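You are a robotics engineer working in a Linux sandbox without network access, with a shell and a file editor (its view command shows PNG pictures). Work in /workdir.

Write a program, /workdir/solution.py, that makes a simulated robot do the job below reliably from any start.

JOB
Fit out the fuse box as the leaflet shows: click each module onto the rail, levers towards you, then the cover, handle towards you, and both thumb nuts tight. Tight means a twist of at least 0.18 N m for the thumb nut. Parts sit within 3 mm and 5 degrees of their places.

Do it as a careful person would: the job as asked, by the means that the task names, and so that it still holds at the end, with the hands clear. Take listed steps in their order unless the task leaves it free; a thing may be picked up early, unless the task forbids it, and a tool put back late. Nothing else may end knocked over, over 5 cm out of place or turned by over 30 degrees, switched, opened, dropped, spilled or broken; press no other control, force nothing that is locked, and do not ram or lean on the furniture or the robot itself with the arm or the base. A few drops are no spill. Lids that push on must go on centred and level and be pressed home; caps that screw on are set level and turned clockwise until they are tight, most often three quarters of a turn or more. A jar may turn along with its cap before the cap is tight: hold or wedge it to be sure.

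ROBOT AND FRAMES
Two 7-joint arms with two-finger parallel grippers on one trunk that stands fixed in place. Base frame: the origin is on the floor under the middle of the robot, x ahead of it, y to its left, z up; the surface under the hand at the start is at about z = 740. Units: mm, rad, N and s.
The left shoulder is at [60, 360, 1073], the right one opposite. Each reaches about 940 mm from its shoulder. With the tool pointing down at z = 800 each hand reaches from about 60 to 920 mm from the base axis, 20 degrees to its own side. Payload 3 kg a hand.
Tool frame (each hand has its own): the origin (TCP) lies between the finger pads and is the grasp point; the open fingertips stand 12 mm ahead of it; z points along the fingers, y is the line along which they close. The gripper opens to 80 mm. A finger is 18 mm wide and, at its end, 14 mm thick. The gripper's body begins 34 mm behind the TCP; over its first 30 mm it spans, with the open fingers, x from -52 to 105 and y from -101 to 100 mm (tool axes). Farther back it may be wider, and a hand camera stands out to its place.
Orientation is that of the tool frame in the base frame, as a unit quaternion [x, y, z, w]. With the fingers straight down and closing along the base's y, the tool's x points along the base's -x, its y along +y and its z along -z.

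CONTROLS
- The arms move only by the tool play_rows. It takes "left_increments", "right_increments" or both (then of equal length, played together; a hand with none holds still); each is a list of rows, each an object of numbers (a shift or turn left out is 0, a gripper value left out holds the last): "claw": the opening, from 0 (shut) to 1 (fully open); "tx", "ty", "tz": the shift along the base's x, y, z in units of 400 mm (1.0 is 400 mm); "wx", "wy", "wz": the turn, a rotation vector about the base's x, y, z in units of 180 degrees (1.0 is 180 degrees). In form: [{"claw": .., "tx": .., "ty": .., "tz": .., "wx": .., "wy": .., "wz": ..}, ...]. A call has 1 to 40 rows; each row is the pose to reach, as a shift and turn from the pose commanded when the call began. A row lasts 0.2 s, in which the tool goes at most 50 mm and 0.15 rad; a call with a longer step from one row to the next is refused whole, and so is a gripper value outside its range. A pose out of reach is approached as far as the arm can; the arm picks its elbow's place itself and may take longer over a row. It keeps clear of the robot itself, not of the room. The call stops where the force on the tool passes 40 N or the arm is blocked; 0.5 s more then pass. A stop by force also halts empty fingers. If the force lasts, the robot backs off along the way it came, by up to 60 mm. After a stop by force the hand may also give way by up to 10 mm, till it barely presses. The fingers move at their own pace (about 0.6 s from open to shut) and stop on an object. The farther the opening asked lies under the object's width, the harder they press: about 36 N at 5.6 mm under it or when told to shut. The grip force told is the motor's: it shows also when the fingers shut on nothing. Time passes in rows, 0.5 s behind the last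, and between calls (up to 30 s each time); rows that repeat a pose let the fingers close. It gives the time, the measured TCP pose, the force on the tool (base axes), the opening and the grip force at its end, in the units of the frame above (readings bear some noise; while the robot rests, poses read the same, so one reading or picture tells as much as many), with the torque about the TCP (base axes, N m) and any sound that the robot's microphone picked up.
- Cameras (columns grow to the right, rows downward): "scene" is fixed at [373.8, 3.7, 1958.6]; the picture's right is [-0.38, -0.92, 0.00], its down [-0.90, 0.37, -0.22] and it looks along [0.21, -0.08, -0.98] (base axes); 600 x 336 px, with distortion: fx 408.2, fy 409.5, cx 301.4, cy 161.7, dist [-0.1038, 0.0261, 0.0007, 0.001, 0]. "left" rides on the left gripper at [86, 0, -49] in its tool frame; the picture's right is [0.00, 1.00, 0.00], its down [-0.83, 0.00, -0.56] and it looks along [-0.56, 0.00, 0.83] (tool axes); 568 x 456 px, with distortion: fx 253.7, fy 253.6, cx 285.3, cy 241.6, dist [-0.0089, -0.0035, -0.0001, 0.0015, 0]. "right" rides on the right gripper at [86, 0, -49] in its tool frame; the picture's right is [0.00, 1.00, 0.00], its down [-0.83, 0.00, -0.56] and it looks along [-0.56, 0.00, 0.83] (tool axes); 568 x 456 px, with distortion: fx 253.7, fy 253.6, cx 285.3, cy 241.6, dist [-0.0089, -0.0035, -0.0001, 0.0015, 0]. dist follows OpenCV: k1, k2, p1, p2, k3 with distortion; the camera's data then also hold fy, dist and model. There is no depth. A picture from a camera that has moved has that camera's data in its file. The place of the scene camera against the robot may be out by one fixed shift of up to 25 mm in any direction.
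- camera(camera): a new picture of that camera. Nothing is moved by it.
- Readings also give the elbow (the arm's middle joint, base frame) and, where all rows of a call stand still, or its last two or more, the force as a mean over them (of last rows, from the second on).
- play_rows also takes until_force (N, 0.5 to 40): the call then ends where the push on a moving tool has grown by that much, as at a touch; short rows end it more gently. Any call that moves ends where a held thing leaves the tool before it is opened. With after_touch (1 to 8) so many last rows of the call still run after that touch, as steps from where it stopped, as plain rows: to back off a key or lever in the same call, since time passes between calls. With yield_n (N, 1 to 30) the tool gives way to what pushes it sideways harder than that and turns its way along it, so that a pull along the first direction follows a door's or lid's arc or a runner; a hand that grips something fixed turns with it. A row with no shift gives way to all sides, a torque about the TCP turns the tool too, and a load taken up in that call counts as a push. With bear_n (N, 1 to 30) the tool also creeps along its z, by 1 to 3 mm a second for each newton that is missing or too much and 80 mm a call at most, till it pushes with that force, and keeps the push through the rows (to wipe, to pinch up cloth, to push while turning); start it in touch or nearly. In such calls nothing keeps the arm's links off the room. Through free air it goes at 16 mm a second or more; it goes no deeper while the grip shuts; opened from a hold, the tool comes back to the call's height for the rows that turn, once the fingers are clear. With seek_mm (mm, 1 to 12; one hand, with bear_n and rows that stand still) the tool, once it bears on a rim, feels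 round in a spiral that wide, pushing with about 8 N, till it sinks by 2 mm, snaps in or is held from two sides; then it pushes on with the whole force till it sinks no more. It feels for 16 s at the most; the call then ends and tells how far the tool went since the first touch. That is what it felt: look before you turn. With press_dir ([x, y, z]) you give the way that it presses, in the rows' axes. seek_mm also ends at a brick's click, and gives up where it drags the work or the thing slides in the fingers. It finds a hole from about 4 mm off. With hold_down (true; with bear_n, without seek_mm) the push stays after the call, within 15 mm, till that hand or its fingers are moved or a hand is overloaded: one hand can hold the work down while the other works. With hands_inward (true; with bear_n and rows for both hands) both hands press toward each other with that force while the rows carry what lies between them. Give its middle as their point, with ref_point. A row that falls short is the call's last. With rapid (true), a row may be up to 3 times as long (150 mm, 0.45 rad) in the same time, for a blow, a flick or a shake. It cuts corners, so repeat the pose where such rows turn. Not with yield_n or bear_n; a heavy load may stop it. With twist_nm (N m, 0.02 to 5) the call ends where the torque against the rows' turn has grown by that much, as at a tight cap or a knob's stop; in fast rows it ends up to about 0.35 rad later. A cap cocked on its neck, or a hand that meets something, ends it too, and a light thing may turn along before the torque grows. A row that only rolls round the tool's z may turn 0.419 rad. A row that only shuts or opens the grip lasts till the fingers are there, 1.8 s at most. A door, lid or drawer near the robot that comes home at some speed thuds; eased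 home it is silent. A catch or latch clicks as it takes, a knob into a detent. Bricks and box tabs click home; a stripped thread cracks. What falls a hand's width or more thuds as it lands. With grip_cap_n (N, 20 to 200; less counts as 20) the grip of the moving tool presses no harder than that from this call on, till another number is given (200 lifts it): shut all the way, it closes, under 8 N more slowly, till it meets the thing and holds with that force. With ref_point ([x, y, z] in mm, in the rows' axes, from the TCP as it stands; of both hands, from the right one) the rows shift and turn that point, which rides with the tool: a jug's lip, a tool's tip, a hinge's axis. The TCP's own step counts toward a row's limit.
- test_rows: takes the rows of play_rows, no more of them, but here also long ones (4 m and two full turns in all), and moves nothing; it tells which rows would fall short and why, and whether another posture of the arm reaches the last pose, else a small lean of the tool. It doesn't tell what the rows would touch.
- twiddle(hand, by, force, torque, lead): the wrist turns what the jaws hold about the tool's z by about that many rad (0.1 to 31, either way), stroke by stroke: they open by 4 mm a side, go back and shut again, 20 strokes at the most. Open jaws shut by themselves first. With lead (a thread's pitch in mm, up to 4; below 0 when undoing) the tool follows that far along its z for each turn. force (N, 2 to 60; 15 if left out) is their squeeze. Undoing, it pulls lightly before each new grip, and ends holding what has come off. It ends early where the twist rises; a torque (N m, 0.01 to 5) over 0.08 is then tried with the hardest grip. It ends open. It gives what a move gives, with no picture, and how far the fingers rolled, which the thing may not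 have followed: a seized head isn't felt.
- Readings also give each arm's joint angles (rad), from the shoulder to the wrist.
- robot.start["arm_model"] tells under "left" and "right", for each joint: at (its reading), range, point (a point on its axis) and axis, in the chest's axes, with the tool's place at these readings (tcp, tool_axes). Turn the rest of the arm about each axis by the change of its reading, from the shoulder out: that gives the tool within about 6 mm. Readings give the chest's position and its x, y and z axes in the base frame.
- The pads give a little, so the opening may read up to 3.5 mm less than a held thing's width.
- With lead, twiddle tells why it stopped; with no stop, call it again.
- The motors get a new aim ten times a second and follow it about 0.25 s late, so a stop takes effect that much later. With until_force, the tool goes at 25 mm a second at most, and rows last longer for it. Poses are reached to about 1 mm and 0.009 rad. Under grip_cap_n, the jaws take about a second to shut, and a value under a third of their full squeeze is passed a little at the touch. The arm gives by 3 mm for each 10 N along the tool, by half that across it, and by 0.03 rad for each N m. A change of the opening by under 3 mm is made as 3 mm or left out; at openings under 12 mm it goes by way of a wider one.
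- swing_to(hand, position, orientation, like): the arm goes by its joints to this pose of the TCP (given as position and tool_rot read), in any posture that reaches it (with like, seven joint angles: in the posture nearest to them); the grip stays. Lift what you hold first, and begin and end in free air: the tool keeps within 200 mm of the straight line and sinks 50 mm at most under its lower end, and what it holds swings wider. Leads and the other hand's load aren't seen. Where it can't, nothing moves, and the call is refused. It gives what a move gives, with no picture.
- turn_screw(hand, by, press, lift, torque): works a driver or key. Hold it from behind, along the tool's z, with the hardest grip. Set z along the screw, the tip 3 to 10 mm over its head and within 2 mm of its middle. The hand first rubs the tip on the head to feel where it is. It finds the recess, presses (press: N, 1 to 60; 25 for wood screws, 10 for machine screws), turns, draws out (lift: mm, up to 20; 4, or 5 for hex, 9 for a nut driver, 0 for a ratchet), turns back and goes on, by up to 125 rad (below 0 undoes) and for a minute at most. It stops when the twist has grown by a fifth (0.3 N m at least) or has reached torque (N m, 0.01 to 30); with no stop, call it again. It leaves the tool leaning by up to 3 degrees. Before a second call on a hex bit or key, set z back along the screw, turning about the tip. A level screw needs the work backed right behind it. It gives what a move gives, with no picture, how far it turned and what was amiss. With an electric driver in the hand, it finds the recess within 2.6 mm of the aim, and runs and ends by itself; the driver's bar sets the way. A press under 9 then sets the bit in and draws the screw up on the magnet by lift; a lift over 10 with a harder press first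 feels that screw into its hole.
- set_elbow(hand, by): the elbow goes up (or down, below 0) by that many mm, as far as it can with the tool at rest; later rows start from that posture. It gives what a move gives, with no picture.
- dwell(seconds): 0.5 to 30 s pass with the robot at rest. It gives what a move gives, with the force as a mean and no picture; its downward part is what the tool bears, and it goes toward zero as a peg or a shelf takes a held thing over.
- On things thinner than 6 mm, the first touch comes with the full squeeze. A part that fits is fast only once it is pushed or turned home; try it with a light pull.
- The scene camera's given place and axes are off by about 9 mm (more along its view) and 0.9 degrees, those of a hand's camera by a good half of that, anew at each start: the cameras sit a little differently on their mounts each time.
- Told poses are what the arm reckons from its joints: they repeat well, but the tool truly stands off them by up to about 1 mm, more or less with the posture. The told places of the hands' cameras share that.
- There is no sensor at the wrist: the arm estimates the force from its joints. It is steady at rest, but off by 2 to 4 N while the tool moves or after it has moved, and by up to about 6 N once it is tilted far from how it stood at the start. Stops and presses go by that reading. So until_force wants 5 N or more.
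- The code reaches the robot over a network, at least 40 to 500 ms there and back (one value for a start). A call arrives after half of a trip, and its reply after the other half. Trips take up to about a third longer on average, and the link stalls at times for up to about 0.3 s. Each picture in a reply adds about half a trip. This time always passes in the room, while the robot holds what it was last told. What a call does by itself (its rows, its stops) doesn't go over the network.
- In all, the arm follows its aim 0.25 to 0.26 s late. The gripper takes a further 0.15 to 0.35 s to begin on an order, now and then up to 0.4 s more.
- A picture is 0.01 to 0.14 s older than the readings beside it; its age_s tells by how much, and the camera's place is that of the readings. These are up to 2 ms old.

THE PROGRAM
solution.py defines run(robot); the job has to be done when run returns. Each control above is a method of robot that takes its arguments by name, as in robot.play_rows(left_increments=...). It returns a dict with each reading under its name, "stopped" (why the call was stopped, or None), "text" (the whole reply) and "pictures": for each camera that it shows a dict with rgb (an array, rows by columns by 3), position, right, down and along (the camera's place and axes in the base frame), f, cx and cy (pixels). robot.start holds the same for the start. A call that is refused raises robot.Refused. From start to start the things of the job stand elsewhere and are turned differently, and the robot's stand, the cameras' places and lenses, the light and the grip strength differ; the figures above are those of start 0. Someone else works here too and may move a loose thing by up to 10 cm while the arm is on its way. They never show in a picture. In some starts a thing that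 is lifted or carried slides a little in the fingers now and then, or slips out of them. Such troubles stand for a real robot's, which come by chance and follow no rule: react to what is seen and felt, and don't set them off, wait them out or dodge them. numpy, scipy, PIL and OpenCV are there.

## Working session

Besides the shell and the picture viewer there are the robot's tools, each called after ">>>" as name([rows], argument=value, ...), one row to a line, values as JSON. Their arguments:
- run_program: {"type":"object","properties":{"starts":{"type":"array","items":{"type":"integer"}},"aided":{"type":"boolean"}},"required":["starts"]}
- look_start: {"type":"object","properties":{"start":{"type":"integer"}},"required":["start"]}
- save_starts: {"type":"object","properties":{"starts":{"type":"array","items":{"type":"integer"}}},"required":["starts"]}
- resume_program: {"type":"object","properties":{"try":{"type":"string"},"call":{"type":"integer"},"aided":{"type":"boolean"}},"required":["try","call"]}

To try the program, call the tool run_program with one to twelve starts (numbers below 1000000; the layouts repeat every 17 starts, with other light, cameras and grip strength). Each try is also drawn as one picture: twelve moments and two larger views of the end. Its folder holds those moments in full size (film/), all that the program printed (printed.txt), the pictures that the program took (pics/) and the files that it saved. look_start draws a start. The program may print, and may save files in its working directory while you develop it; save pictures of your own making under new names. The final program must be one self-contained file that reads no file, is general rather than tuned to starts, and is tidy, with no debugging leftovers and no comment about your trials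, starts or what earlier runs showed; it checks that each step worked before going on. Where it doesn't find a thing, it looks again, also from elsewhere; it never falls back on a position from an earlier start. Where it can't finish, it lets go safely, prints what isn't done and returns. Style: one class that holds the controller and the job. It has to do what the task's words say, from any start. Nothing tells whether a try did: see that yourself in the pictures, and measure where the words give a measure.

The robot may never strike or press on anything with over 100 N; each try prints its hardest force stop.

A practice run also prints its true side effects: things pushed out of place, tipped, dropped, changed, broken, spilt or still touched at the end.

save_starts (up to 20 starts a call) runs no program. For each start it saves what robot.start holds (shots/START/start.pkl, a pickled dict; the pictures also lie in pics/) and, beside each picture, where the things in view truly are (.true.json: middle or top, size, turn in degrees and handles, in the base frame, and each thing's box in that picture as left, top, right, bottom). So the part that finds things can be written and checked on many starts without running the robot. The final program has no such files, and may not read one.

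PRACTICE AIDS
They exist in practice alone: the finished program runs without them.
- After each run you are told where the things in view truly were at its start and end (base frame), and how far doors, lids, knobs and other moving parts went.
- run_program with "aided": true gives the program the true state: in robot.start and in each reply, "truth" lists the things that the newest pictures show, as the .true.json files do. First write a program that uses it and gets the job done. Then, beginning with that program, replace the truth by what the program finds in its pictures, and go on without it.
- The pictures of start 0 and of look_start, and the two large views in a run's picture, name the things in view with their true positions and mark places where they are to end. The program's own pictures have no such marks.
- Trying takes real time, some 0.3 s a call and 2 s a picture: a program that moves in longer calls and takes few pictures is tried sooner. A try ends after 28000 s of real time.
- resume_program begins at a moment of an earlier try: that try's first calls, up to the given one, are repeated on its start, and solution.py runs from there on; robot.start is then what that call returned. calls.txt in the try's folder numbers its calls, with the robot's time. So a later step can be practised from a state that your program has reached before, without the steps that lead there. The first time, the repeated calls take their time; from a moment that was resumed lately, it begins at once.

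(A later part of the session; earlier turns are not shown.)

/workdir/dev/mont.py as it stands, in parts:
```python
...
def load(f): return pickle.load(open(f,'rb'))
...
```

View /workdir/runs/024_start215/film.png

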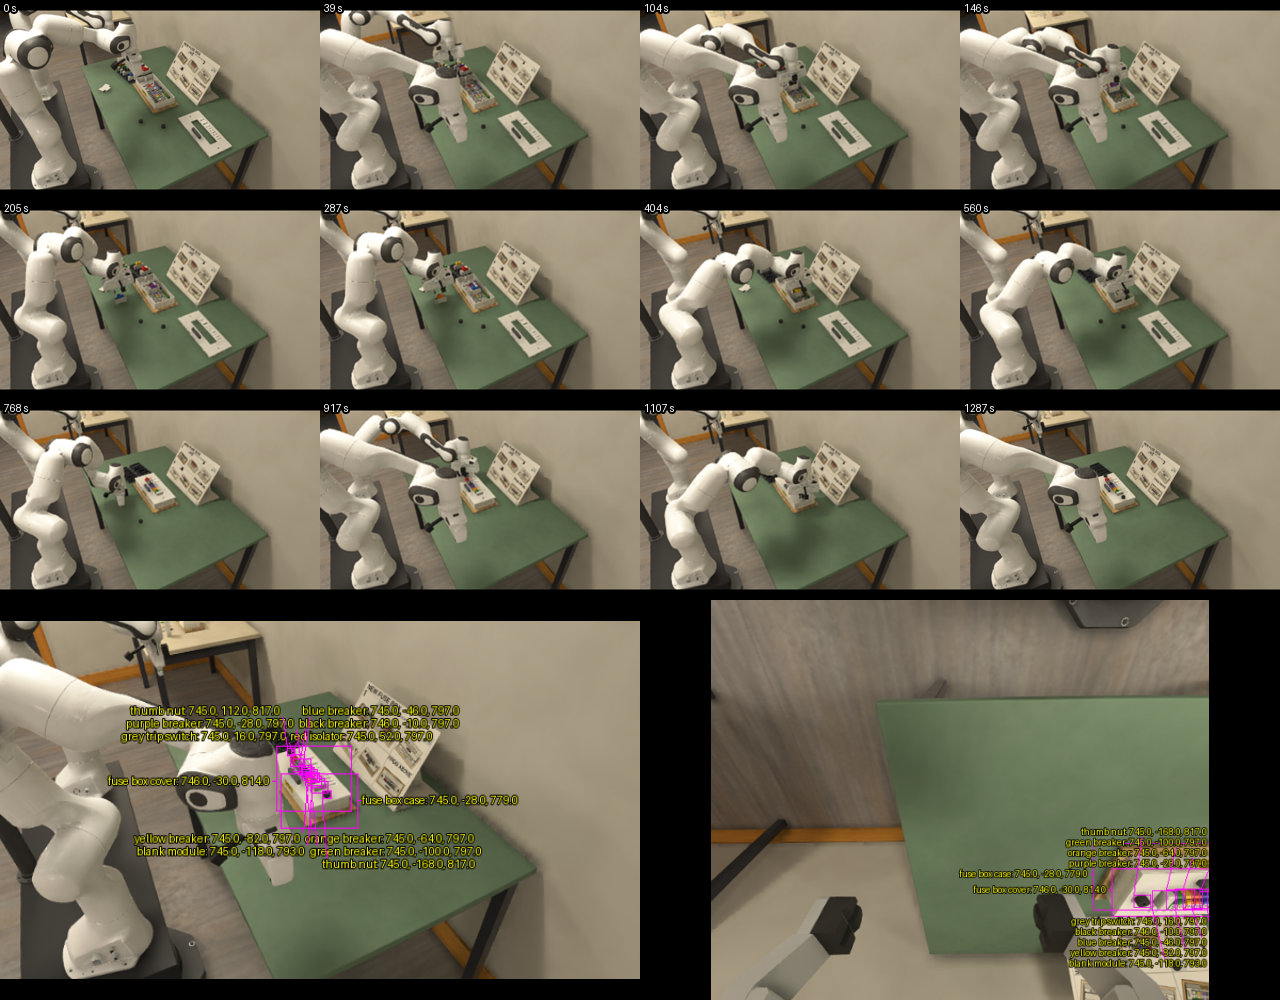

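```bash
cd /workdir; python3 - <<'EOF'
import pickle,glob,numpy as np,cv2
ims=[]
def find(x):
    if isinstance(x,np.ndarray) and x.ndim==3: return x
    if isinstance(x,dict): x=list(x.values())
    if isinstance(x,(list,tuple)):
        for v in x:
            r=find(v)
            if r is not None: return r
for f in sorted(glob.glob('runs/004_start7/p03[0-6]*.pkl')):
    ims.append(find(pickle.load(open(f,'rb')))[...,::-1])
for f in ['runs/023_start126/v053.pkl','runs/023_start126/v056.pkl']:
    ims.append(cv2.imdecode(pickle.load(open(f,'rb'))['png'],1)[...,::-1])
cv2.imwrite('/tmp/a.png',np.vstack([np.hstack(ims[i:i+3]) for i in range(0,9,3)]))
EOF
```

```text
(no output)
```

View /tmp/a.png

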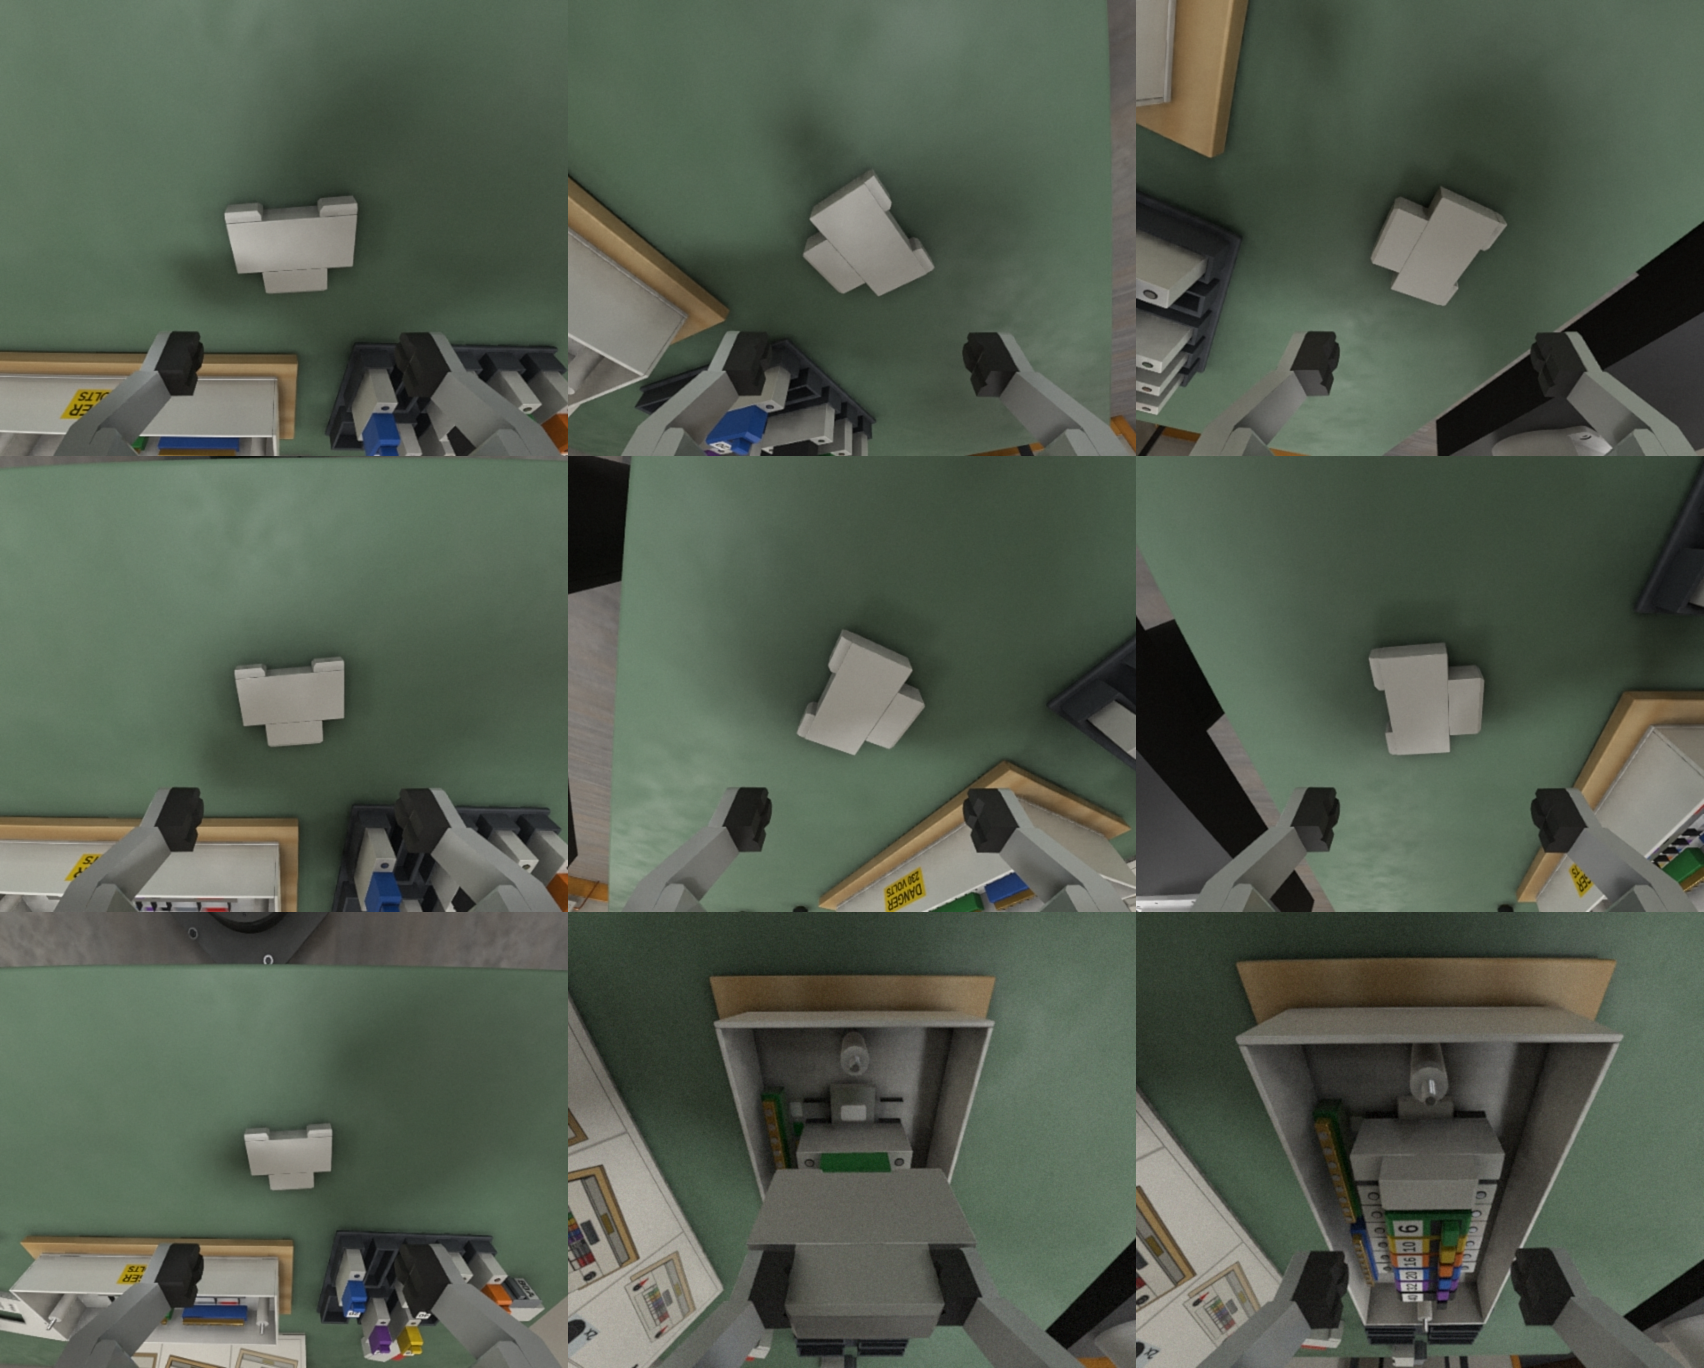

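>>> run_program(starts=[204,205,206,208,209,210,213,214])

```text
start 204: the program ran to its end; ended at 1123 s after 502 calls; force stops 4, the hardest at 40 N; side effects: none; picture: runs/025_start204/film.png
truly, at the start (base frame, mm): fuse box case middle [675.0, -170.0, 779.0], turned -90.0 degrees; fuse box cover middle [715.0, -539.0, 755.0], turned -92.0 degrees; red isolator middle [733.0, 70.0, 784.0], turned -90.0 degrees; grey trip switch middle [853.0, 278.0, 758.0], turned 43.0 degrees; black breaker middle [617.0, 145.0, 784.0], turned -90.0 degrees; purple breaker middle [733.0, 123.0, 784.0], turned -90.0 degrees; blue breaker middle [617.0, 61.0, 784.0], turned -90.0 degrees; orange breaker middle [617.0, 229.0, 784.0], turned -90.0 degrees; yellow breaker middle [733.0, 167.0, 784.0], turned -90.0 degrees; green breaker middle [617.0, 187.0, 784.0], turned -90.0 degrees; blank module middle [518.0, 325.0, 749.0], turned 143.0 degrees; thumb nut middle [487.0, -443.0, 748.0], turned 175.0 degrees; thumb nut middle [511.0, -328.0, 748.0], turned 69.0 degrees; breaker holder middle [675.0, 145.0, 752.0], turned -90.0 degrees; leaflet middle [968.0, -170.0, 873.0], turned -90.0 degrees
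truly, at the end (base frame, mm): fuse box case middle [675.0, -170.0, 779.0], turned -90.0 degrees; fuse box cover middle [675.0, -171.0, 814.0], turned -90.0 degrees; red isolator middle [675.0, -89.0, 797.0], turned -90.0 degrees; grey trip switch middle [675.0, -125.0, 797.0], turned -90.0 degrees; black breaker middle [675.0, -152.0, 797.0], turned -90.0 degrees; purple breaker middle [675.0, -170.0, 797.0], turned -90.0 degrees; blue breaker middle [675.0, -188.0, 797.0], turned -90.0 degrees; orange breaker middle [675.0, -206.0, 797.0], turned -90.0 degrees; yellow breaker middle [675.0, -224.0, 797.0], turned -90.0 degrees; green breaker middle [675.0, -242.0, 797.0], turned -90.0 degrees; blank module middle [675.0, -260.0, 793.0], turned 90.0 degrees; thumb nut middle [674.0, -310.0, 817.0], turned -130.0 degrees; thumb nut middle [675.0, -30.0, 817.0], turned 100.0 degrees
[110 s] Fitted: black.
[186 s] Fitted: purple.
[223 s] Fitted: blue.
[259 s] Fitted: orange.
[332 s] Fitted: yellow.
[368 s] Fitted: green.
[477 s] Fitted: blank.
[553 s] Fitted: grey.
[594 s] Fitted: red.
[630 s] Fitted: cover.
[878 s] Fitted: first nut.
[1118 s] Fitted: second nut.
[1122 s] The fuse box is fitted out.

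start 205: the program ran to its end; ended at 1261 s after 554 calls; force stops 0; side effects: none; picture: runs/025_start205/film.png
truly, at the start (base frame, mm): fuse box case middle [710.0, 7.0, 779.0], turned -90.0 degrees; fuse box cover middle [814.0, -428.0, 755.0], turned -127.0 degrees; red isolator middle [768.0, 247.0, 784.0], turned -90.0 degrees; grey trip switch middle [902.0, 449.0, 758.0], turned 169.0 degrees; black breaker middle [652.0, 322.0, 784.0], turned -90.0 degrees; purple breaker middle [768.0, 300.0, 784.0], turned -90.0 degrees; blue breaker middle [652.0, 238.0, 784.0], turned -90.0 degrees; orange breaker middle [652.0, 406.0, 784.0], turned -90.0 degrees; yellow breaker middle [768.0, 344.0, 784.0], turned -90.0 degrees; green breaker middle [652.0, 364.0, 784.0], turned -90.0 degrees; blank module middle [497.0, 254.0, 749.0], turned 97.0 degrees; thumb nut middle [504.0, -208.0, 748.0], turned 54.0 degrees; thumb nut middle [617.0, -236.0, 748.0], turned 18.0 degrees; breaker holder middle [710.0, 322.0, 752.0], turned -90.0 degrees; leaflet middle [999.0, 15.0, 873.0], turned -89.0 degrees
truly, at the end (base frame, mm): fuse box case middle [710.0, 7.0, 779.0], turned -90.0 degrees; fuse box cover middle [710.0, 6.0, 814.0], turned -90.0 degrees; red isolator middle [710.0, 88.0, 797.0], turned -90.0 degrees; grey trip switch middle [709.0, 52.0, 797.0], turned -90.0 degrees; black breaker middle [710.0, 25.0, 797.0], turned -90.0 degrees; purple breaker middle [710.0, 7.0, 797.0], turned -90.0 degrees; blue breaker middle [710.0, -11.0, 797.0], turned -90.0 degrees; orange breaker middle [710.0, -29.0, 797.0], turned -90.0 degrees; yellow breaker middle [710.0, -47.0, 797.0], turned -90.0 degrees; green breaker middle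 [710.0, -64.0, 797.0], turned -90.0 degrees; blank module middle [710.0, -83.0, 793.0], turned -90.0 degrees; thumb nut middle [709.0, -133.0, 817.0], turned 30.0 degrees; thumb nut middle [710.0, 147.0, 817.0], turned -118.0 degrees
[114 s] Fitted: black.
[154 s] Fitted: purple.
[192 s] Fitted: blue.
[229 s] Fitted: orange.
[270 s] Fitted: yellow.
[307 s] Fitted: green.
[386 s] Fitted: blank.
[522 s] Fitted: grey.
[558 s] Fitted: red.
[596 s] Fitted: cover.
[639 s] Setback: the first nut isn't where it was.
[943 s] Fitted: first nut.
[962 s] Setback: the second nut has slipped out.
[1257 s] Fitted: second nut.
[1261 s] The fuse box is fitted out.

start 206: the program ran to its end; ended at 1465 s after 623 calls; force stops 3, the hardest at 40 N; side effects: none; picture: runs/025_start206/film.png
truly, at the start (base frame, mm): fuse box case middle [675.0, -99.0, 779.0], turned -90.0 degrees; fuse box cover middle [745.0, -536.0, 755.0], turned -134.0 degrees; red isolator middle [450.0, 121.0, 758.0], turned 155.0 degrees; grey trip switch middle [927.0, 268.0, 758.0], turned 162.0 degrees; black breaker middle [625.0, 232.0, 784.0], turned -71.0 degrees; purple breaker middle [742.0, 248.0, 784.0], turned -71.0 degrees; blue breaker middle [652.0, 152.0, 784.0], turned -71.0 degrees; orange breaker middle [598.0, 312.0, 784.0], turned -71.0 degrees; yellow breaker middle [728.0, 290.0, 784.0], turned -71.0 degrees; green breaker middle [612.0, 272.0, 784.0], turned -71.0 degrees; blank module middle [638.0, 192.0, 781.0], turned -71.0 degrees; thumb nut middle [452.0, -264.0, 748.0], turned 7.0 degrees; thumb nut middle [586.0, -335.0, 748.0], turned -114.0 degrees; breaker holder middle [680.0, 251.0, 752.0], turned -71.0 degrees; leaflet middle [968.0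, -99.0, 873.0], turned -90.0 degrees
truly, at the end (base frame, mm): fuse box case middle [674.0, -99.0, 779.0], turned -90.0 degrees; fuse box cover middle [674.0, -99.0, 814.0], turned -90.0 degrees; red isolator middle [674.0, -18.0, 797.0], turned -90.0 degrees; grey trip switch middle [674.0, -54.0, 797.0], turned -90.0 degrees; black breaker middle [674.0, -81.0, 797.0], turned -90.0 degrees; purple breaker middle [674.0, -99.0, 797.0], turned -90.0 degrees; blue breaker middle [674.0, -117.0, 797.0], turned -90.0 degrees; orange breaker middle [674.0, -135.0, 797.0], turned -90.0 degrees; yellow breaker middle [674.0, -153.0, 797.0], turned -90.0 degrees; green breaker middle [674.0, -171.0, 797.0], turned -90.0 degrees; blank module middle [674.0, -189.0, 793.0], turned -90.0 degrees; thumb nut middle [674.0, -239.0, 817.0], turned 5.0 degrees
[120 s] Fitted: black.
[157 s] Fitted: purple.
[200 s] Fitted: blue.
[279 s] Fitted: orange.
[333 s] Setback: the fingers have missed the yellow.
[432 s] Fitted: yellow.
[516 s] Fitted: green.
[601 s] Fitted: blank.
[828 s] Fitted: grey.
[906 s] Fitted: red.
[946 s] Fitted: cover.
[1212 s] Fitted: first nut.
[1460 s] Fitted: second nut.
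[1465 s] The fuse box is fitted out.

start 208: the program ran to its end; ended at 1470 s after 640 calls; force stops 0; side effects: none; picture: runs/025_start208/film.png
truly, at the start (base frame, mm): fuse box case middle [781.0, 7.0, 779.0], turned -90.0 degrees; fuse box cover middle [842.0, -457.0, 755.0], turned 25.0 degrees; red isolator middle [887.0, 257.0, 784.0], turned -113.0 degrees; grey trip switch middle [597.0, 236.0, 758.0], turned -86.0 degrees; black breaker middle [809.0, 371.0, 784.0], turned -113.0 degrees; purple breaker middle [908.0, 306.0, 784.0], turned -113.0 degrees; blue breaker middle [777.0, 294.0, 784.0], turned -113.0 degrees; orange breaker middle [842.0, 449.0, 784.0], turned -113.0 degrees; yellow breaker middle [925.0, 346.0, 784.0], turned -113.0 degrees; green breaker middle [826.0, 410.0, 784.0], turned -113.0 degrees; blank module middle [618.0, 463.0, 749.0], turned -116.0 degrees; thumb nut middle [711.0, -322.0, 748.0], turned 115.0 degrees; thumb nut middle [640.0, -170.0, 748.0], turned -68.0 degrees; breaker holder middle [863.0, 349.0, 752.0], turned -113.0 degrees
truly, at the end (base frame, mm): fuse box case middle [781.0, 7.0, 779.0], turned -90.0 degrees; fuse box cover middle [780.0, 6.0, 814.0], turned -90.0 degrees; red isolator middle [781.0, 88.0, 797.0], turned -90.0 degrees; grey trip switch middle [781.0, 52.0, 797.0], turned -90.0 degrees; black breaker middle [781.0, 25.0, 797.0], turned -90.0 degrees; purple breaker middle [781.0, 7.0, 797.0], turned -90.0 degrees; blue breaker middle [781.0, -11.0, 797.0], turned -90.0 degrees; orange breaker middle [781.0, -29.0, 797.0], turned -90.0 degrees; yellow breaker middle [781.0, -47.0, 797.0], turned -90.0 degrees; green breaker middle [781.0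, -65.0, 797.0], turned -90.0 degrees; blank module middle [781.0, -83.0, 794.0], turned -90.0 degrees; thumb nut middle [781.0, 147.0, 817.0], turned -68.0 degrees; thumb nut middle [781.0, -133.0, 817.0], turned -88.0 degrees
[115 s] Fitted: black.
[191 s] Fitted: purple.
[274 s] Fitted: blue.
[362 s] Fitted: orange.
[554 s] Fitted: yellow.
[595 s] Fitted: green.
[686 s] Fitted: blank.
[775 s] Fitted: grey.
[849 s] Fitted: red.
[927 s] Fitted: cover.
[1213 s] Fitted: first nut.
[1465 s] Fitted: second nut.
[1470 s] The fuse box is fitted out.

start 209: the program ran to its end; ended at 938 s after 485 calls; force stops 3, the hardest at 40 N; side effects: none; picture: runs/025_start209/film.png
truly, at the start (base frame, mm): fuse box case middle [675.0, -170.0, 779.0], turned -90.0 degrees; fuse box cover middle [802.0, -593.0, 755.0], turned -154.0 degrees; red isolator middle [773.0, 122.0, 760.0], turned 15.0 degrees; grey trip switch middle [658.0, 341.0, 766.0], turned 39.0 degrees; black breaker middle [563.0, 143.0, 784.0], turned -77.0 degrees; purple breaker middle [681.0, 147.0, 784.0], turned -77.0 degrees; blue breaker middle [581.0, 61.0, 784.0], turned -77.0 degrees; orange breaker middle [544.0, 225.0, 784.0], turned -77.0 degrees; yellow breaker middle [671.0, 190.0, 784.0], turned -77.0 degrees; green breaker middle [553.0, 184.0, 784.0], turned -77.0 degrees; blank module middle [593.0, 297.0, 752.0], turned 97.0 degrees; thumb nut middle [437.0, -382.0, 748.0], turned 59.0 degrees; thumb nut middle [520.0, -355.0, 748.0], turned 110.0 degrees; breaker holder middle [619.0, 155.0, 752.0], turned -77.0 degrees; leaflet middle [968.0, -170.0, 873.0], turned -90.0 degrees
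truly, at the end (base frame, mm): fuse box case middle [675.0, -170.0, 779.0], turned -90.0 degrees; fuse box cover middle [802.0, -593.0, 755.0], turned -154.0 degrees; red isolator middle [773.0, 122.0, 760.0], turned 15.0 degrees; grey trip switch middle [664.0, 346.0, 758.0], turned -54.0 degrees; black breaker middle [675.0, -152.0, 797.0], turned -90.0 degrees; purple breaker middle [675.0, -170.0, 797.0], turned -90.0 degrees; blue breaker middle [675.0, -188.0, 797.0], turned -90.0 degrees; orange breaker middle [675.0, -206.0, 797.0], turned -90.0 degrees; yellow breaker middle [675.0, -224.0, 797.0], turned -90.0 degrees; green breaker middle [675.0, -242.0, 797.0], turned -90.0 degrees; blank module middle [611.0, 308.0, 766.0], turned 35.0 degrees; thumb nut middle [437.0, -382.0, 748.0], turned 59.0 degrees; thumb nut middle [520.0, -355.0, 748.0], turned 110.0 degrees
[116 s] Fitted: black.
[196 s] Fitted: purple.
[208 s] Setback: the blue has slipped out.
[309 s] Fitted: blue.
[345 s] Fitted: orange.
[425 s] Fitted: yellow.
[470 s] Fitted: green.
[490 s] Setback: the blank has slipped out.
[938 s] Not fitted: blank, grey, red, cover, first nut, second nut.

start 210: the program ran to its end; ended at 1607 s after 675 calls; force stops 0; side effects: none; picture: runs/025_start210/film.png
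truly, at the start (base frame, mm): fuse box case middle [781.0, -64.0, 779.0], turned -90.0 degrees; fuse box cover middle [892.0, -506.0, 755.0], turned 169.0 degrees; red isolator middle [735.0, 184.0, 784.0], turned -84.0 degrees; grey trip switch middle [893.0, 446.0, 758.0], turned 118.0 degrees; black breaker middle [612.0, 246.0, 784.0], turned -84.0 degrees; purple breaker middle [729.0, 237.0, 784.0], turned -84.0 degrees; blue breaker middle [621.0, 163.0, 784.0], turned -84.0 degrees; orange breaker middle [602.0, 330.0, 784.0], turned -84.0 degrees; yellow breaker middle [724.0, 281.0, 784.0], turned -84.0 degrees; green breaker middle [607.0, 288.0, 784.0], turned -84.0 degrees; blank module middle [616.0, 204.0, 781.0], turned -84.0 degrees; thumb nut middle [605.0, -282.0, 748.0], turned -151.0 degrees; thumb nut middle [530.0, -278.0, 748.0], turned 120.0 degrees; breaker holder middle [669.0, 253.0, 752.0], turned -84.0 degrees
truly, at the end (base frame, mm): fuse box case middle [780.0, -64.0, 779.0], turned -90.0 degrees; fuse box cover middle [780.0, -65.0, 814.0], turned -90.0 degrees; red isolator middle [780.0, 17.0, 797.0], turned -90.0 degrees; grey trip switch middle [780.0, -18.0, 797.0], turned -90.0 degrees; black breaker middle [780.0, -46.0, 797.0], turned -90.0 degrees; purple breaker middle [780.0, -64.0, 797.0], turned -90.0 degrees; blue breaker middle [780.0, -82.0, 797.0], turned -90.0 degrees; orange breaker middle [780.0, -100.0, 797.0], turned -90.0 degrees; yellow breaker middle [780.0, -118.0, 797.0], turned -90.0 degrees; green breaker middle [780.0, -136.0, 797.0], turned -90.0 degrees; blank module middle [780.0, -154.0, 793.0], turned -90.0 degrees; thumb nut middle [780.0, -204.0, 817.0], turned 23.0 degrees; thumb nut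 middle [781.0, 76.0, 817.0], turned -101.0 degrees
[159 s] Fitted: black.
[183 s] Setback: the purple has slipped out.
[331 s] Fitted: purple.
[373 s] Fitted: blue.
[470 s] Fitted: orange.
[555 s] Fitted: yellow.
[644 s] Fitted: green.
[688 s] Fitted: blank.
[825 s] Fitted: grey.
[874 s] Fitted: red.
[890 s] Setback: the cover isn't where it was.
[1034 s] Fitted: cover.
[1342 s] Fitted: first nut.
[1601 s] Fitted: second nut.
[1606 s] The fuse box is fitted out.

start 213: the program ran to its end; ended at 1421 s after 688 calls; force stops 0; side effects: none; picture: runs/025_start213/film.png
truly, at the start (base frame, mm): fuse box case middle [781.0, -205.0, 779.0], turned -90.0 degrees; fuse box cover middle [855.0, -626.0, 755.0], turned -120.0 degrees; red isolator middle [824.0, 50.0, 784.0], turned -91.0 degrees; grey trip switch middle [858.0, 332.0, 758.0], turned -96.0 degrees; black breaker middle [709.0, 127.0, 784.0], turned -91.0 degrees; purple breaker middle [825.0, 103.0, 784.0], turned -91.0 degrees; blue breaker middle [708.0, 43.0, 784.0], turned -91.0 degrees; orange breaker middle [710.0, 211.0, 784.0], turned -91.0 degrees; yellow breaker middle [825.0, 147.0, 784.0], turned -91.0 degrees; green breaker middle [710.0, 169.0, 784.0], turned -91.0 degrees; blank module middle [587.0, 90.0, 749.0], turned 136.0 degrees; thumb nut middle [673.0, -480.0, 748.0], turned -155.0 degrees; thumb nut middle [707.0, -536.0, 748.0], turned -29.0 degrees
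truly, at the end (base frame, mm): fuse box case middle [780.0, -205.0, 779.0], turned -90.0 degrees; fuse box cover middle [781.0, -206.0, 814.0], turned -90.0 degrees; red isolator middle [780.0, -125.0, 797.0], turned -90.0 degrees; grey trip switch middle [780.0, -161.0, 797.0], turned -90.0 degrees; black breaker middle [781.0, -187.0, 797.0], turned -90.0 degrees; purple breaker middle [781.0, -205.0, 797.0], turned -90.0 degrees; blue breaker middle [781.0, -223.0, 797.0], turned -90.0 degrees; orange breaker middle [781.0, -241.0, 797.0], turned -90.0 degrees; yellow breaker middle [781.0, -259.0, 797.0], turned -90.0 degrees; green breaker middle [781.0, -277.0, 797.0], turned -90.0 degrees; blank module middle [781.0, -295.0, 793.0], turned 90.0 degrees; thumb nut middle [780.0, -65.0, 817.0], turned 103.0 degrees; thumb nut middle [781.0, -345.0, 817.0], turned 159.0 degrees
[110 s] Setback: the black has slipped out.
[205 s] Fitted: black.
[289 s] Fitted: purple.
[334 s] Fitted: blue.
[410 s] Fitted: orange.
[484 s] Fitted: yellow.
[536 s] Setback: the green has slipped out.
[536 s] Setback: the right hand didn't get through: stopped in row 1 (right hand): the held thing left the tool; the commanded pose is now the measured one.
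[630 s] Fitted: green.
[696 s] Fitted: blank.
[808 s] Fitted: grey.
[888 s] Fitted: red.
[930 s] Fitted: cover.
[1168 s] Fitted: first nut.
[1416 s] Fitted: second nut.
[1421 s] The fuse box is fitted out.

start 214: the program ran to its end; ended at 1130 s after 460 calls; force stops 2, the hardest at 40 N; side effects: none; picture: runs/025_start214/film.png
truly, at the start (base frame, mm): fuse box case middle [639.0, -64.0, 779.0], turned -90.0 degrees; fuse box cover middle [657.0, -465.0, 755.0], turned -136.0 degrees; red isolator middle [697.0, 176.0, 784.0], turned -90.0 degrees; grey trip switch middle [521.0, 418.0, 758.0], turned 57.0 degrees; black breaker middle [581.0, 251.0, 784.0], turned -90.0 degrees; purple breaker middle [697.0, 229.0, 784.0], turned -90.0 degrees; blue breaker middle [581.0, 167.0, 784.0], turned -90.0 degrees; orange breaker middle [581.0, 335.0, 784.0], turned -90.0 degrees; yellow breaker middle [697.0, 273.0, 784.0], turned -90.0 degrees; green breaker middle [581.0, 293.0, 784.0], turned -90.0 degrees; blank module middle [429.0, 103.0, 749.0], turned -79.0 degrees; thumb nut middle [542.0, -384.0, 748.0], turned -125.0 degrees; thumb nut middle [457.0, -273.0, 748.0], turned -132.0 degrees; breaker holder middle [639.0, 251.0, 752.0], turned -90.0 degrees; leaflet middle [934.0, -103.0, 873.0], turned -90.0 degrees
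truly, at the end (base frame, mm): fuse box case middle [639.0, -64.0, 779.0], turned -90.0 degrees; fuse box cover middle [640.0, -65.0, 814.0], turned -90.0 degrees; red isolator middle [639.0, 17.0, 797.0], turned -90.0 degrees; grey trip switch middle [639.0, -19.0, 797.0], turned -90.0 degrees; black breaker middle [639.0, -46.0, 797.0], turned -90.0 degrees; purple breaker middle [639.0, -64.0, 797.0], turned -90.0 degrees; blue breaker middle [639.0, -82.0, 797.0], turned -90.0 degrees; orange breaker middle [639.0, -100.0, 797.0], turned -90.0 degrees; yellow breaker middle [639.0, -118.0, 797.0], turned -90.0 degrees; green breaker middle [639.0, -136.0, 797.0], turned -90.0 degrees; blank module middle [639.0, -154.0, 794.0], turned -90.0 degrees; thumb nut middle [639.0, -204.0, 817.0], turned -18.0 degrees; thumb nut middle [639.0, 76.0, 817.0], turned 108.0 degrees
[114 s] Fitted: black.
[153 s] Fitted: purple.
[194 s] Fitted: blue.
[236 s] Fitted: orange.
[284 s] Fitted: yellow.
[329 s] Fitted: green.
[414 s] Fitted: blank.
[527 s] Fitted: grey.
[569 s] Fitted: red.
[608 s] Fitted: cover.
[864 s] Fitted: first nut.
[1126 s] Fitted: second nut.
[1130 s] The fuse box is fitted out.
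```

```bash
cd /workdir; ls runs/025_start206/pics | tail -12; ls runs/025_start206/film; grep -n twiddle runs/025_start206/calls.txt; echo; awk '$2>470' runs/025_start209/calls.txt | awk '{printf "%s:%s:%s ", $1,$2,$4}' | cut -c1-6000; ls runs/025_start209/pics | grep png | tr '\n' ' '
```

```text
614_right.json
614_right.png
640_right.json
640_right.png
644_right.json
644_right.png
646_right.json
646_right.png
655_right.json
655_right.png
680_right.json
680_right.png
00_0s.png
01_39s.png
02_114s.png
03_162s.png
04_231s.png
05_317s.png
06_493s.png
07_689s.png
08_860s.png
09_1011s.png
10_1276s.png
11_1465s.png
569:569 1011.4 s twiddle
571:571 1043.4 s twiddle
573:573 1075.7 s twiddle
575:575 1107.0 s twiddle
577:577 1146.8 s twiddle
579:579 1166.7 s twiddle
581:581 1208.2 s twiddle
606:606 1275.9 s twiddle
608:608 1307.1 s twiddle
610:610 1347.2 s twiddle
612:612 1379.6 s twiddle
614:614 1411.9 s twiddle
616:616 1440.7 s twiddle
618:618 1457.4 s twiddle

296:470.1:camera 297:473.2:play_rows 298:475.7:swing_to 299:477.1:play_rows 300:479.2:swing_to 301:479.4:test_rows 302:479.6:camera 303:481.3:play_rows 304:481.5:camera 305:484.4:play_rows 306:486.5:play_rows 307:488.0:play_rows 308:489.5:play_rows 309:491.1:play_rows 310:492.6:play_rows 311:494.6:swing_to 312:494.8:camera 313:497.4:swing_to 314:497.6:camera 315:500.1:swing_to 316:500.3:camera 317:503.9:swing_to 318:504.1:camera 319:506.8:swing_to 320:507.0:camera 321:510.1:swing_to 322:510.3:camera 323:513.0:swing_to 324:513.2:camera 325:516.5:swing_to 326:518.8:swing_to 327:519.0:camera 328:522.3:swing_to 329:522.5:camera 330:525.1:swing_to 331:525.3:camera 332:529.0:swing_to 333:529.2:camera 334:532.0:swing_to 335:532.2:camera 336:535.2:swing_to 337:535.4:camera 338:538.2:swing_to 339:538.4:camera 340:571.6:swing_to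 341:571.8:camera 342:575.2:swing_to 343:575.4:camera 344:577.2:swing_to 345:577.4:camera 346:580.3:swing_to 347:580.5:camera 348:583.2:swing_to 349:583.4:camera 350:586.4:swing_to 351:586.6:camera 352:589.6:swing_to 353:589.8:camera 354:593.3:swing_to 355:594.9:swing_to 356:595.1:camera 357:597.7:swing_to 358:597.9:camera 359:600.4:swing_to 360:600.6:camera 361:604.2:swing_to 362:604.4:camera 363:607.0:swing_to 364:607.3:camera 365:610.4:swing_to 366:610.5:camera 367:612.7:swing_to 368:612.9:camera 369:646.2:swing_to 370:646.5:camera 371:648.9:swing_to 372:649.1:camera 373:651.4:swing_to 374:651.6:camera 375:655.3:swing_to 376:655.5:camera 377:658.1:swing_to 378:658.4:camera 379:661.4:swing_to 380:661.6:camera 381:664.2:swing_to 382:664.5:camera 383:667.6:swing_to 384:669.8:swing_to 385:670.0:camera 386:672.2:swing_to 387:672.4:camera 388:674.9:swing_to 389:675.1:camera 390:678.6:swing_to 391:678.8:camera 392:681.6:swing_to 393:681.8:camera 394:684.7:swing_to 395:685.0:camera 396:687.7:swing_to 397:687.9:camera 398:718.7:swing_to 399:719.0:camera 400:722.2:swing_to 401:722.4:camera 402:725.0:swing_to 403:725.2:camera 404:728.9:swing_to 405:729.1:camera 406:731.8:swing_to 407:732.0:camera 408:735.0:swing_to 409:735.2:camera 410:738.0:swing_to 411:738.2:camera 412:741.0:swing_to 413:743.5:swing_to 414:743.8:camera 415:746.4:swing_to 416:746.6:camera 417:748.2:swing_to 418:748.5:camera 419:752.0:swing_to 420:752.2:camera 421:754.9:swing_to 422:755.1:camera 423:758.1:swing_to 424:758.4:camera 425:760.6:swing_to 426:760.8:camera 427:793.7:swing_to 428:793.9:camera 429:796.5:swing_to 430:796.7:camera 431:799.1:swing_to 432:799.4:camera 433:803.0:swing_to 434:803.2:camera 435:805.8:swing_to 436:806.0:camera 437:809.0:swing_to 438:809.2:camera 439:811.2:swing_to 440:811.4:camera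 441:814.0:swing_to 442:816.1:swing_to 443:816.3:camera 444:819.5:swing_to 445:819.7:camera 446:821.5:swing_to 447:821.7:camera 448:824.5:swing_to 449:824.8:camera 450:827.5:swing_to 451:827.7:camera 452:830.7:swing_to 453:831.0:camera 454:833.2:swing_to 455:833.4:camera 456:866.3:swing_to 457:866.6:camera 458:869.2:swing_to 459:869.4:camera 460:871.9:swing_to 461:872.1:camera 462:875.8:swing_to 463:876.0:camera 464:878.7:swing_to 465:878.9:camera 466:881.9:swing_to 467:882.1:camera 468:884.3:swing_to 469:884.5:camera 470:887.4:swing_to 471:889.2:swing_to 472:889.4:camera 473:892.0:swing_to 474:892.2:camera 475:894.8:swing_to 476:895.0:camera 477:897.8:swing_to 478:898.0:camera 479:901.5:swing_to 480:901.8:camera 481:904.7:swing_to 482:904.9:camera 483:907.6:swing_to 484:907.9:camera 485:938.0:swing_to 
000_left.png 000_right.png 000_scene.png 003_right.png 006_right.png 008_right.png 011_right.png 013_right.png 016_right.png 018_right.png 022_left.png 024_left.png 027_left.png 029_left.png 032_left.png 034_left.png 037_left.png 043_right.png 046_right.png 057_right.png 060_right.png 075_right.png 082_left.png 085_left.png 094_left.png 106_right.png 108_right.png 119_right.png 121_right.png 135_right.png 139_right.png 141_right.png 149_right.png 152_right.png 154_right.png 156_right.png 158_right.png 161_right.png 163_right.png 166_left.png 168_left.png 170_left.png 173_left.png 175_left.png 177_left.png 179_left.png 185_right.png 187_right.png 197_right.png 199_right.png 213_right.png 217_right.png 220_right.png 229_right.png 232_right.png 242_right.png 249_left.png 251_left.png 259_left.png 270_right.png 272_right.png 282_right.png 284_right.png 298_right.png 302_right.png 304_right.png 314_right.png 316_right.png 318_right.png 320_right.png 334_right.png 340_left.png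 342_left.png 351_left.png 353_left.png 355_left.png 357_left.png 359_left.png 361_left.png 364_left.png 367_right.png 369_right.png 371_right.png 373_right.png 375_right.png 377_right.png 379_right.png 382_right.png 384_right.png 386_right.png 388_right.png 390_right.png 392_right.png 394_right.png 397_left.png 399_left.png 401_left.png 404_left.png 406_left.png 408_left.png 410_left.png 413_left.png 415_left.png 417_left.png 419_left.png 421_left.png 423_left.png 425_left.png 428_right.png 430_right.png 432_right.png 434_right.png 437_right.png 439_right.png 441_right.png 444_right.png 446_right.png 448_right.png 450_right.png 452_right.png 454_right.png 456_right.png 459_left.png 461_left.png 463_left.png 465_left.png 467_left.png 470_left.png 472_left.png 474_left.png 476_left.png 479_left.png 481_left.png 483_left.png 485_left.png 487_left.png 490_right.png 492_right.png 494_right.png 496_right.png 498_right.png 500_right.png 502_right.png 505_right.png 507_right.png 509_right.png 511_right.png 513_right.png 515_right.png 517_right.png 520_left.png 522_left.png 524_left.png 526_left.png 528_left.png 530_left.png 532_left.png 
```

View /workdir/runs/025_start206/film.png

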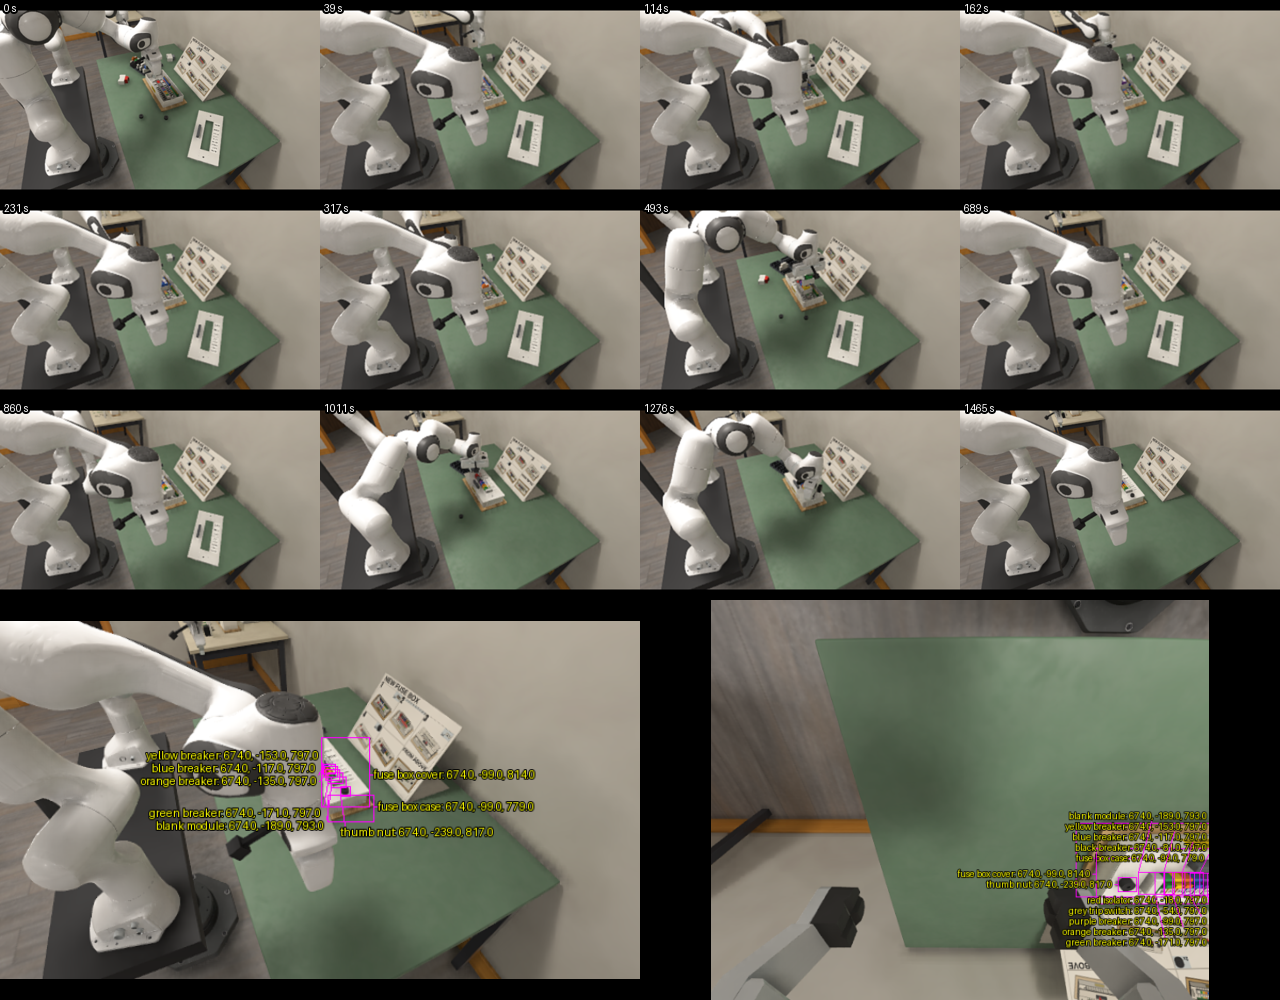

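View /workdir/runs/025_start209/film.png

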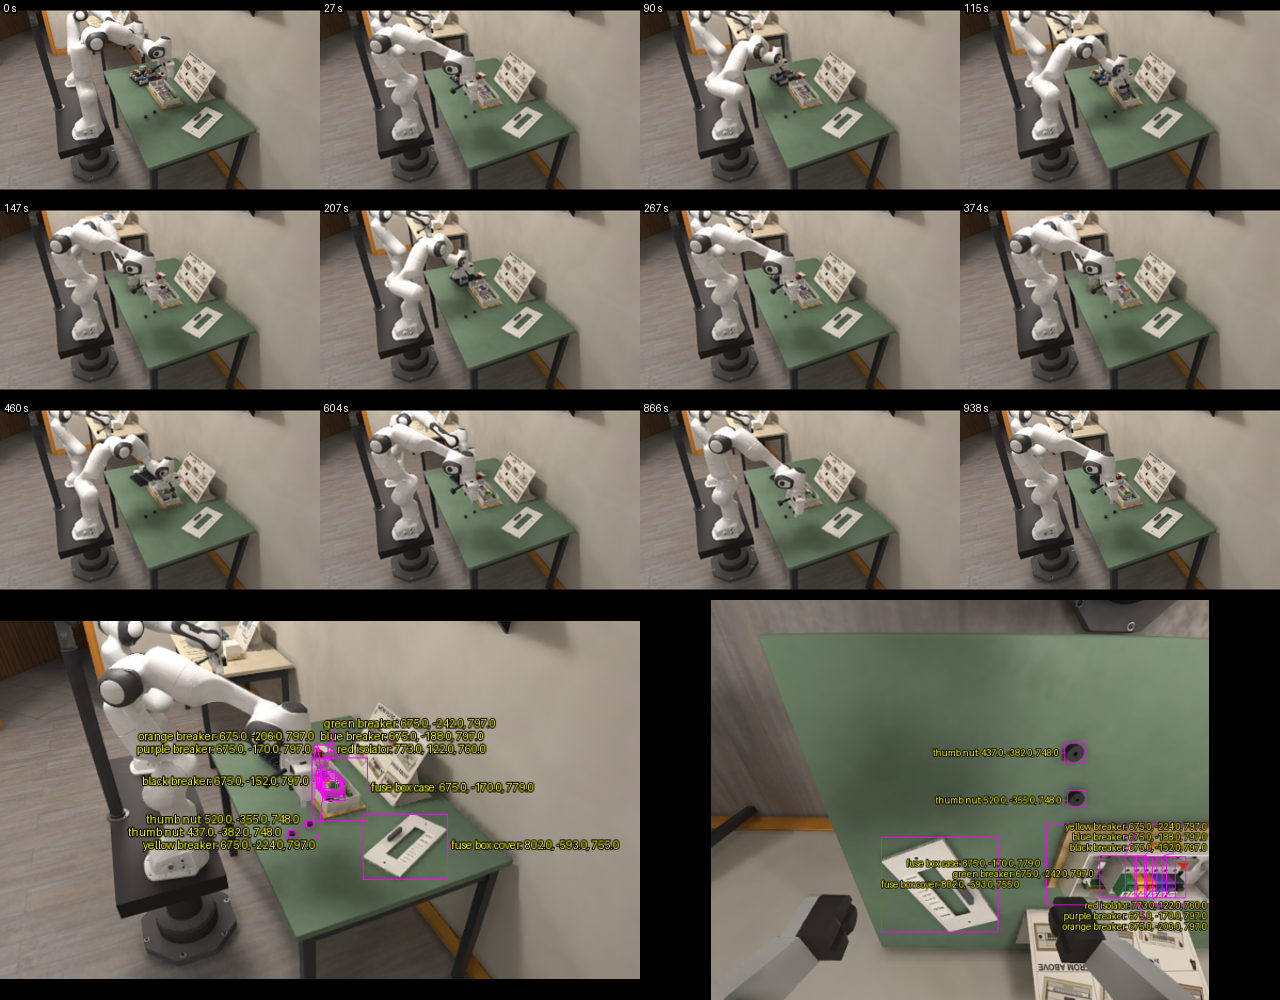

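```bash
cd /workdir; ls runs/025_start206/pics | grep png | tail -9; cat runs/025_start209/pics/340_left.json; python3 - <<'EOF'
import cv2,numpy as np
P='/workdir/runs/025_start209/pics/'
ims=[cv2.imread(P+f+'.png') for f in ['340_left','342_left','351_left','353_left','355_left','357_left','359_left','361_left','364_left']]
cv2.imwrite('/tmp/a.png',np.vstack([np.hstack(ims[i:i+3]) for i in range(0,9,3)]))
P='/workdir/runs/025_start206/pics/'
ims=[cv2.imread(P+f+'.png') for f in ['614_right','640_right','655_right','680_right']]
cv2.imwrite('/tmp/b.png',np.vstack([np.hstack(ims[i:i+2]) for i in range(0,4,2)]))
EOF
```

```text
598_right.png
602_right.png
605_right.png
614_right.png
640_right.png
644_right.png
646_right.png
655_right.png
680_right.png
{"position": [460.9, 285.8, 948.3], "right": [-0.1382, 0.9861, -0.0918], "down": [0.6575, 0.1607, 0.736], "along": [0.7406, 0.0414, -0.6706], "f": 253.7, "cx": 285.3, "cy": 241.6, "fy": 253.6, "dist": [-0.0089, -0.0035, -0.0001, 0.0015, 0], "model": "radial", "age_s": 0.023}
```

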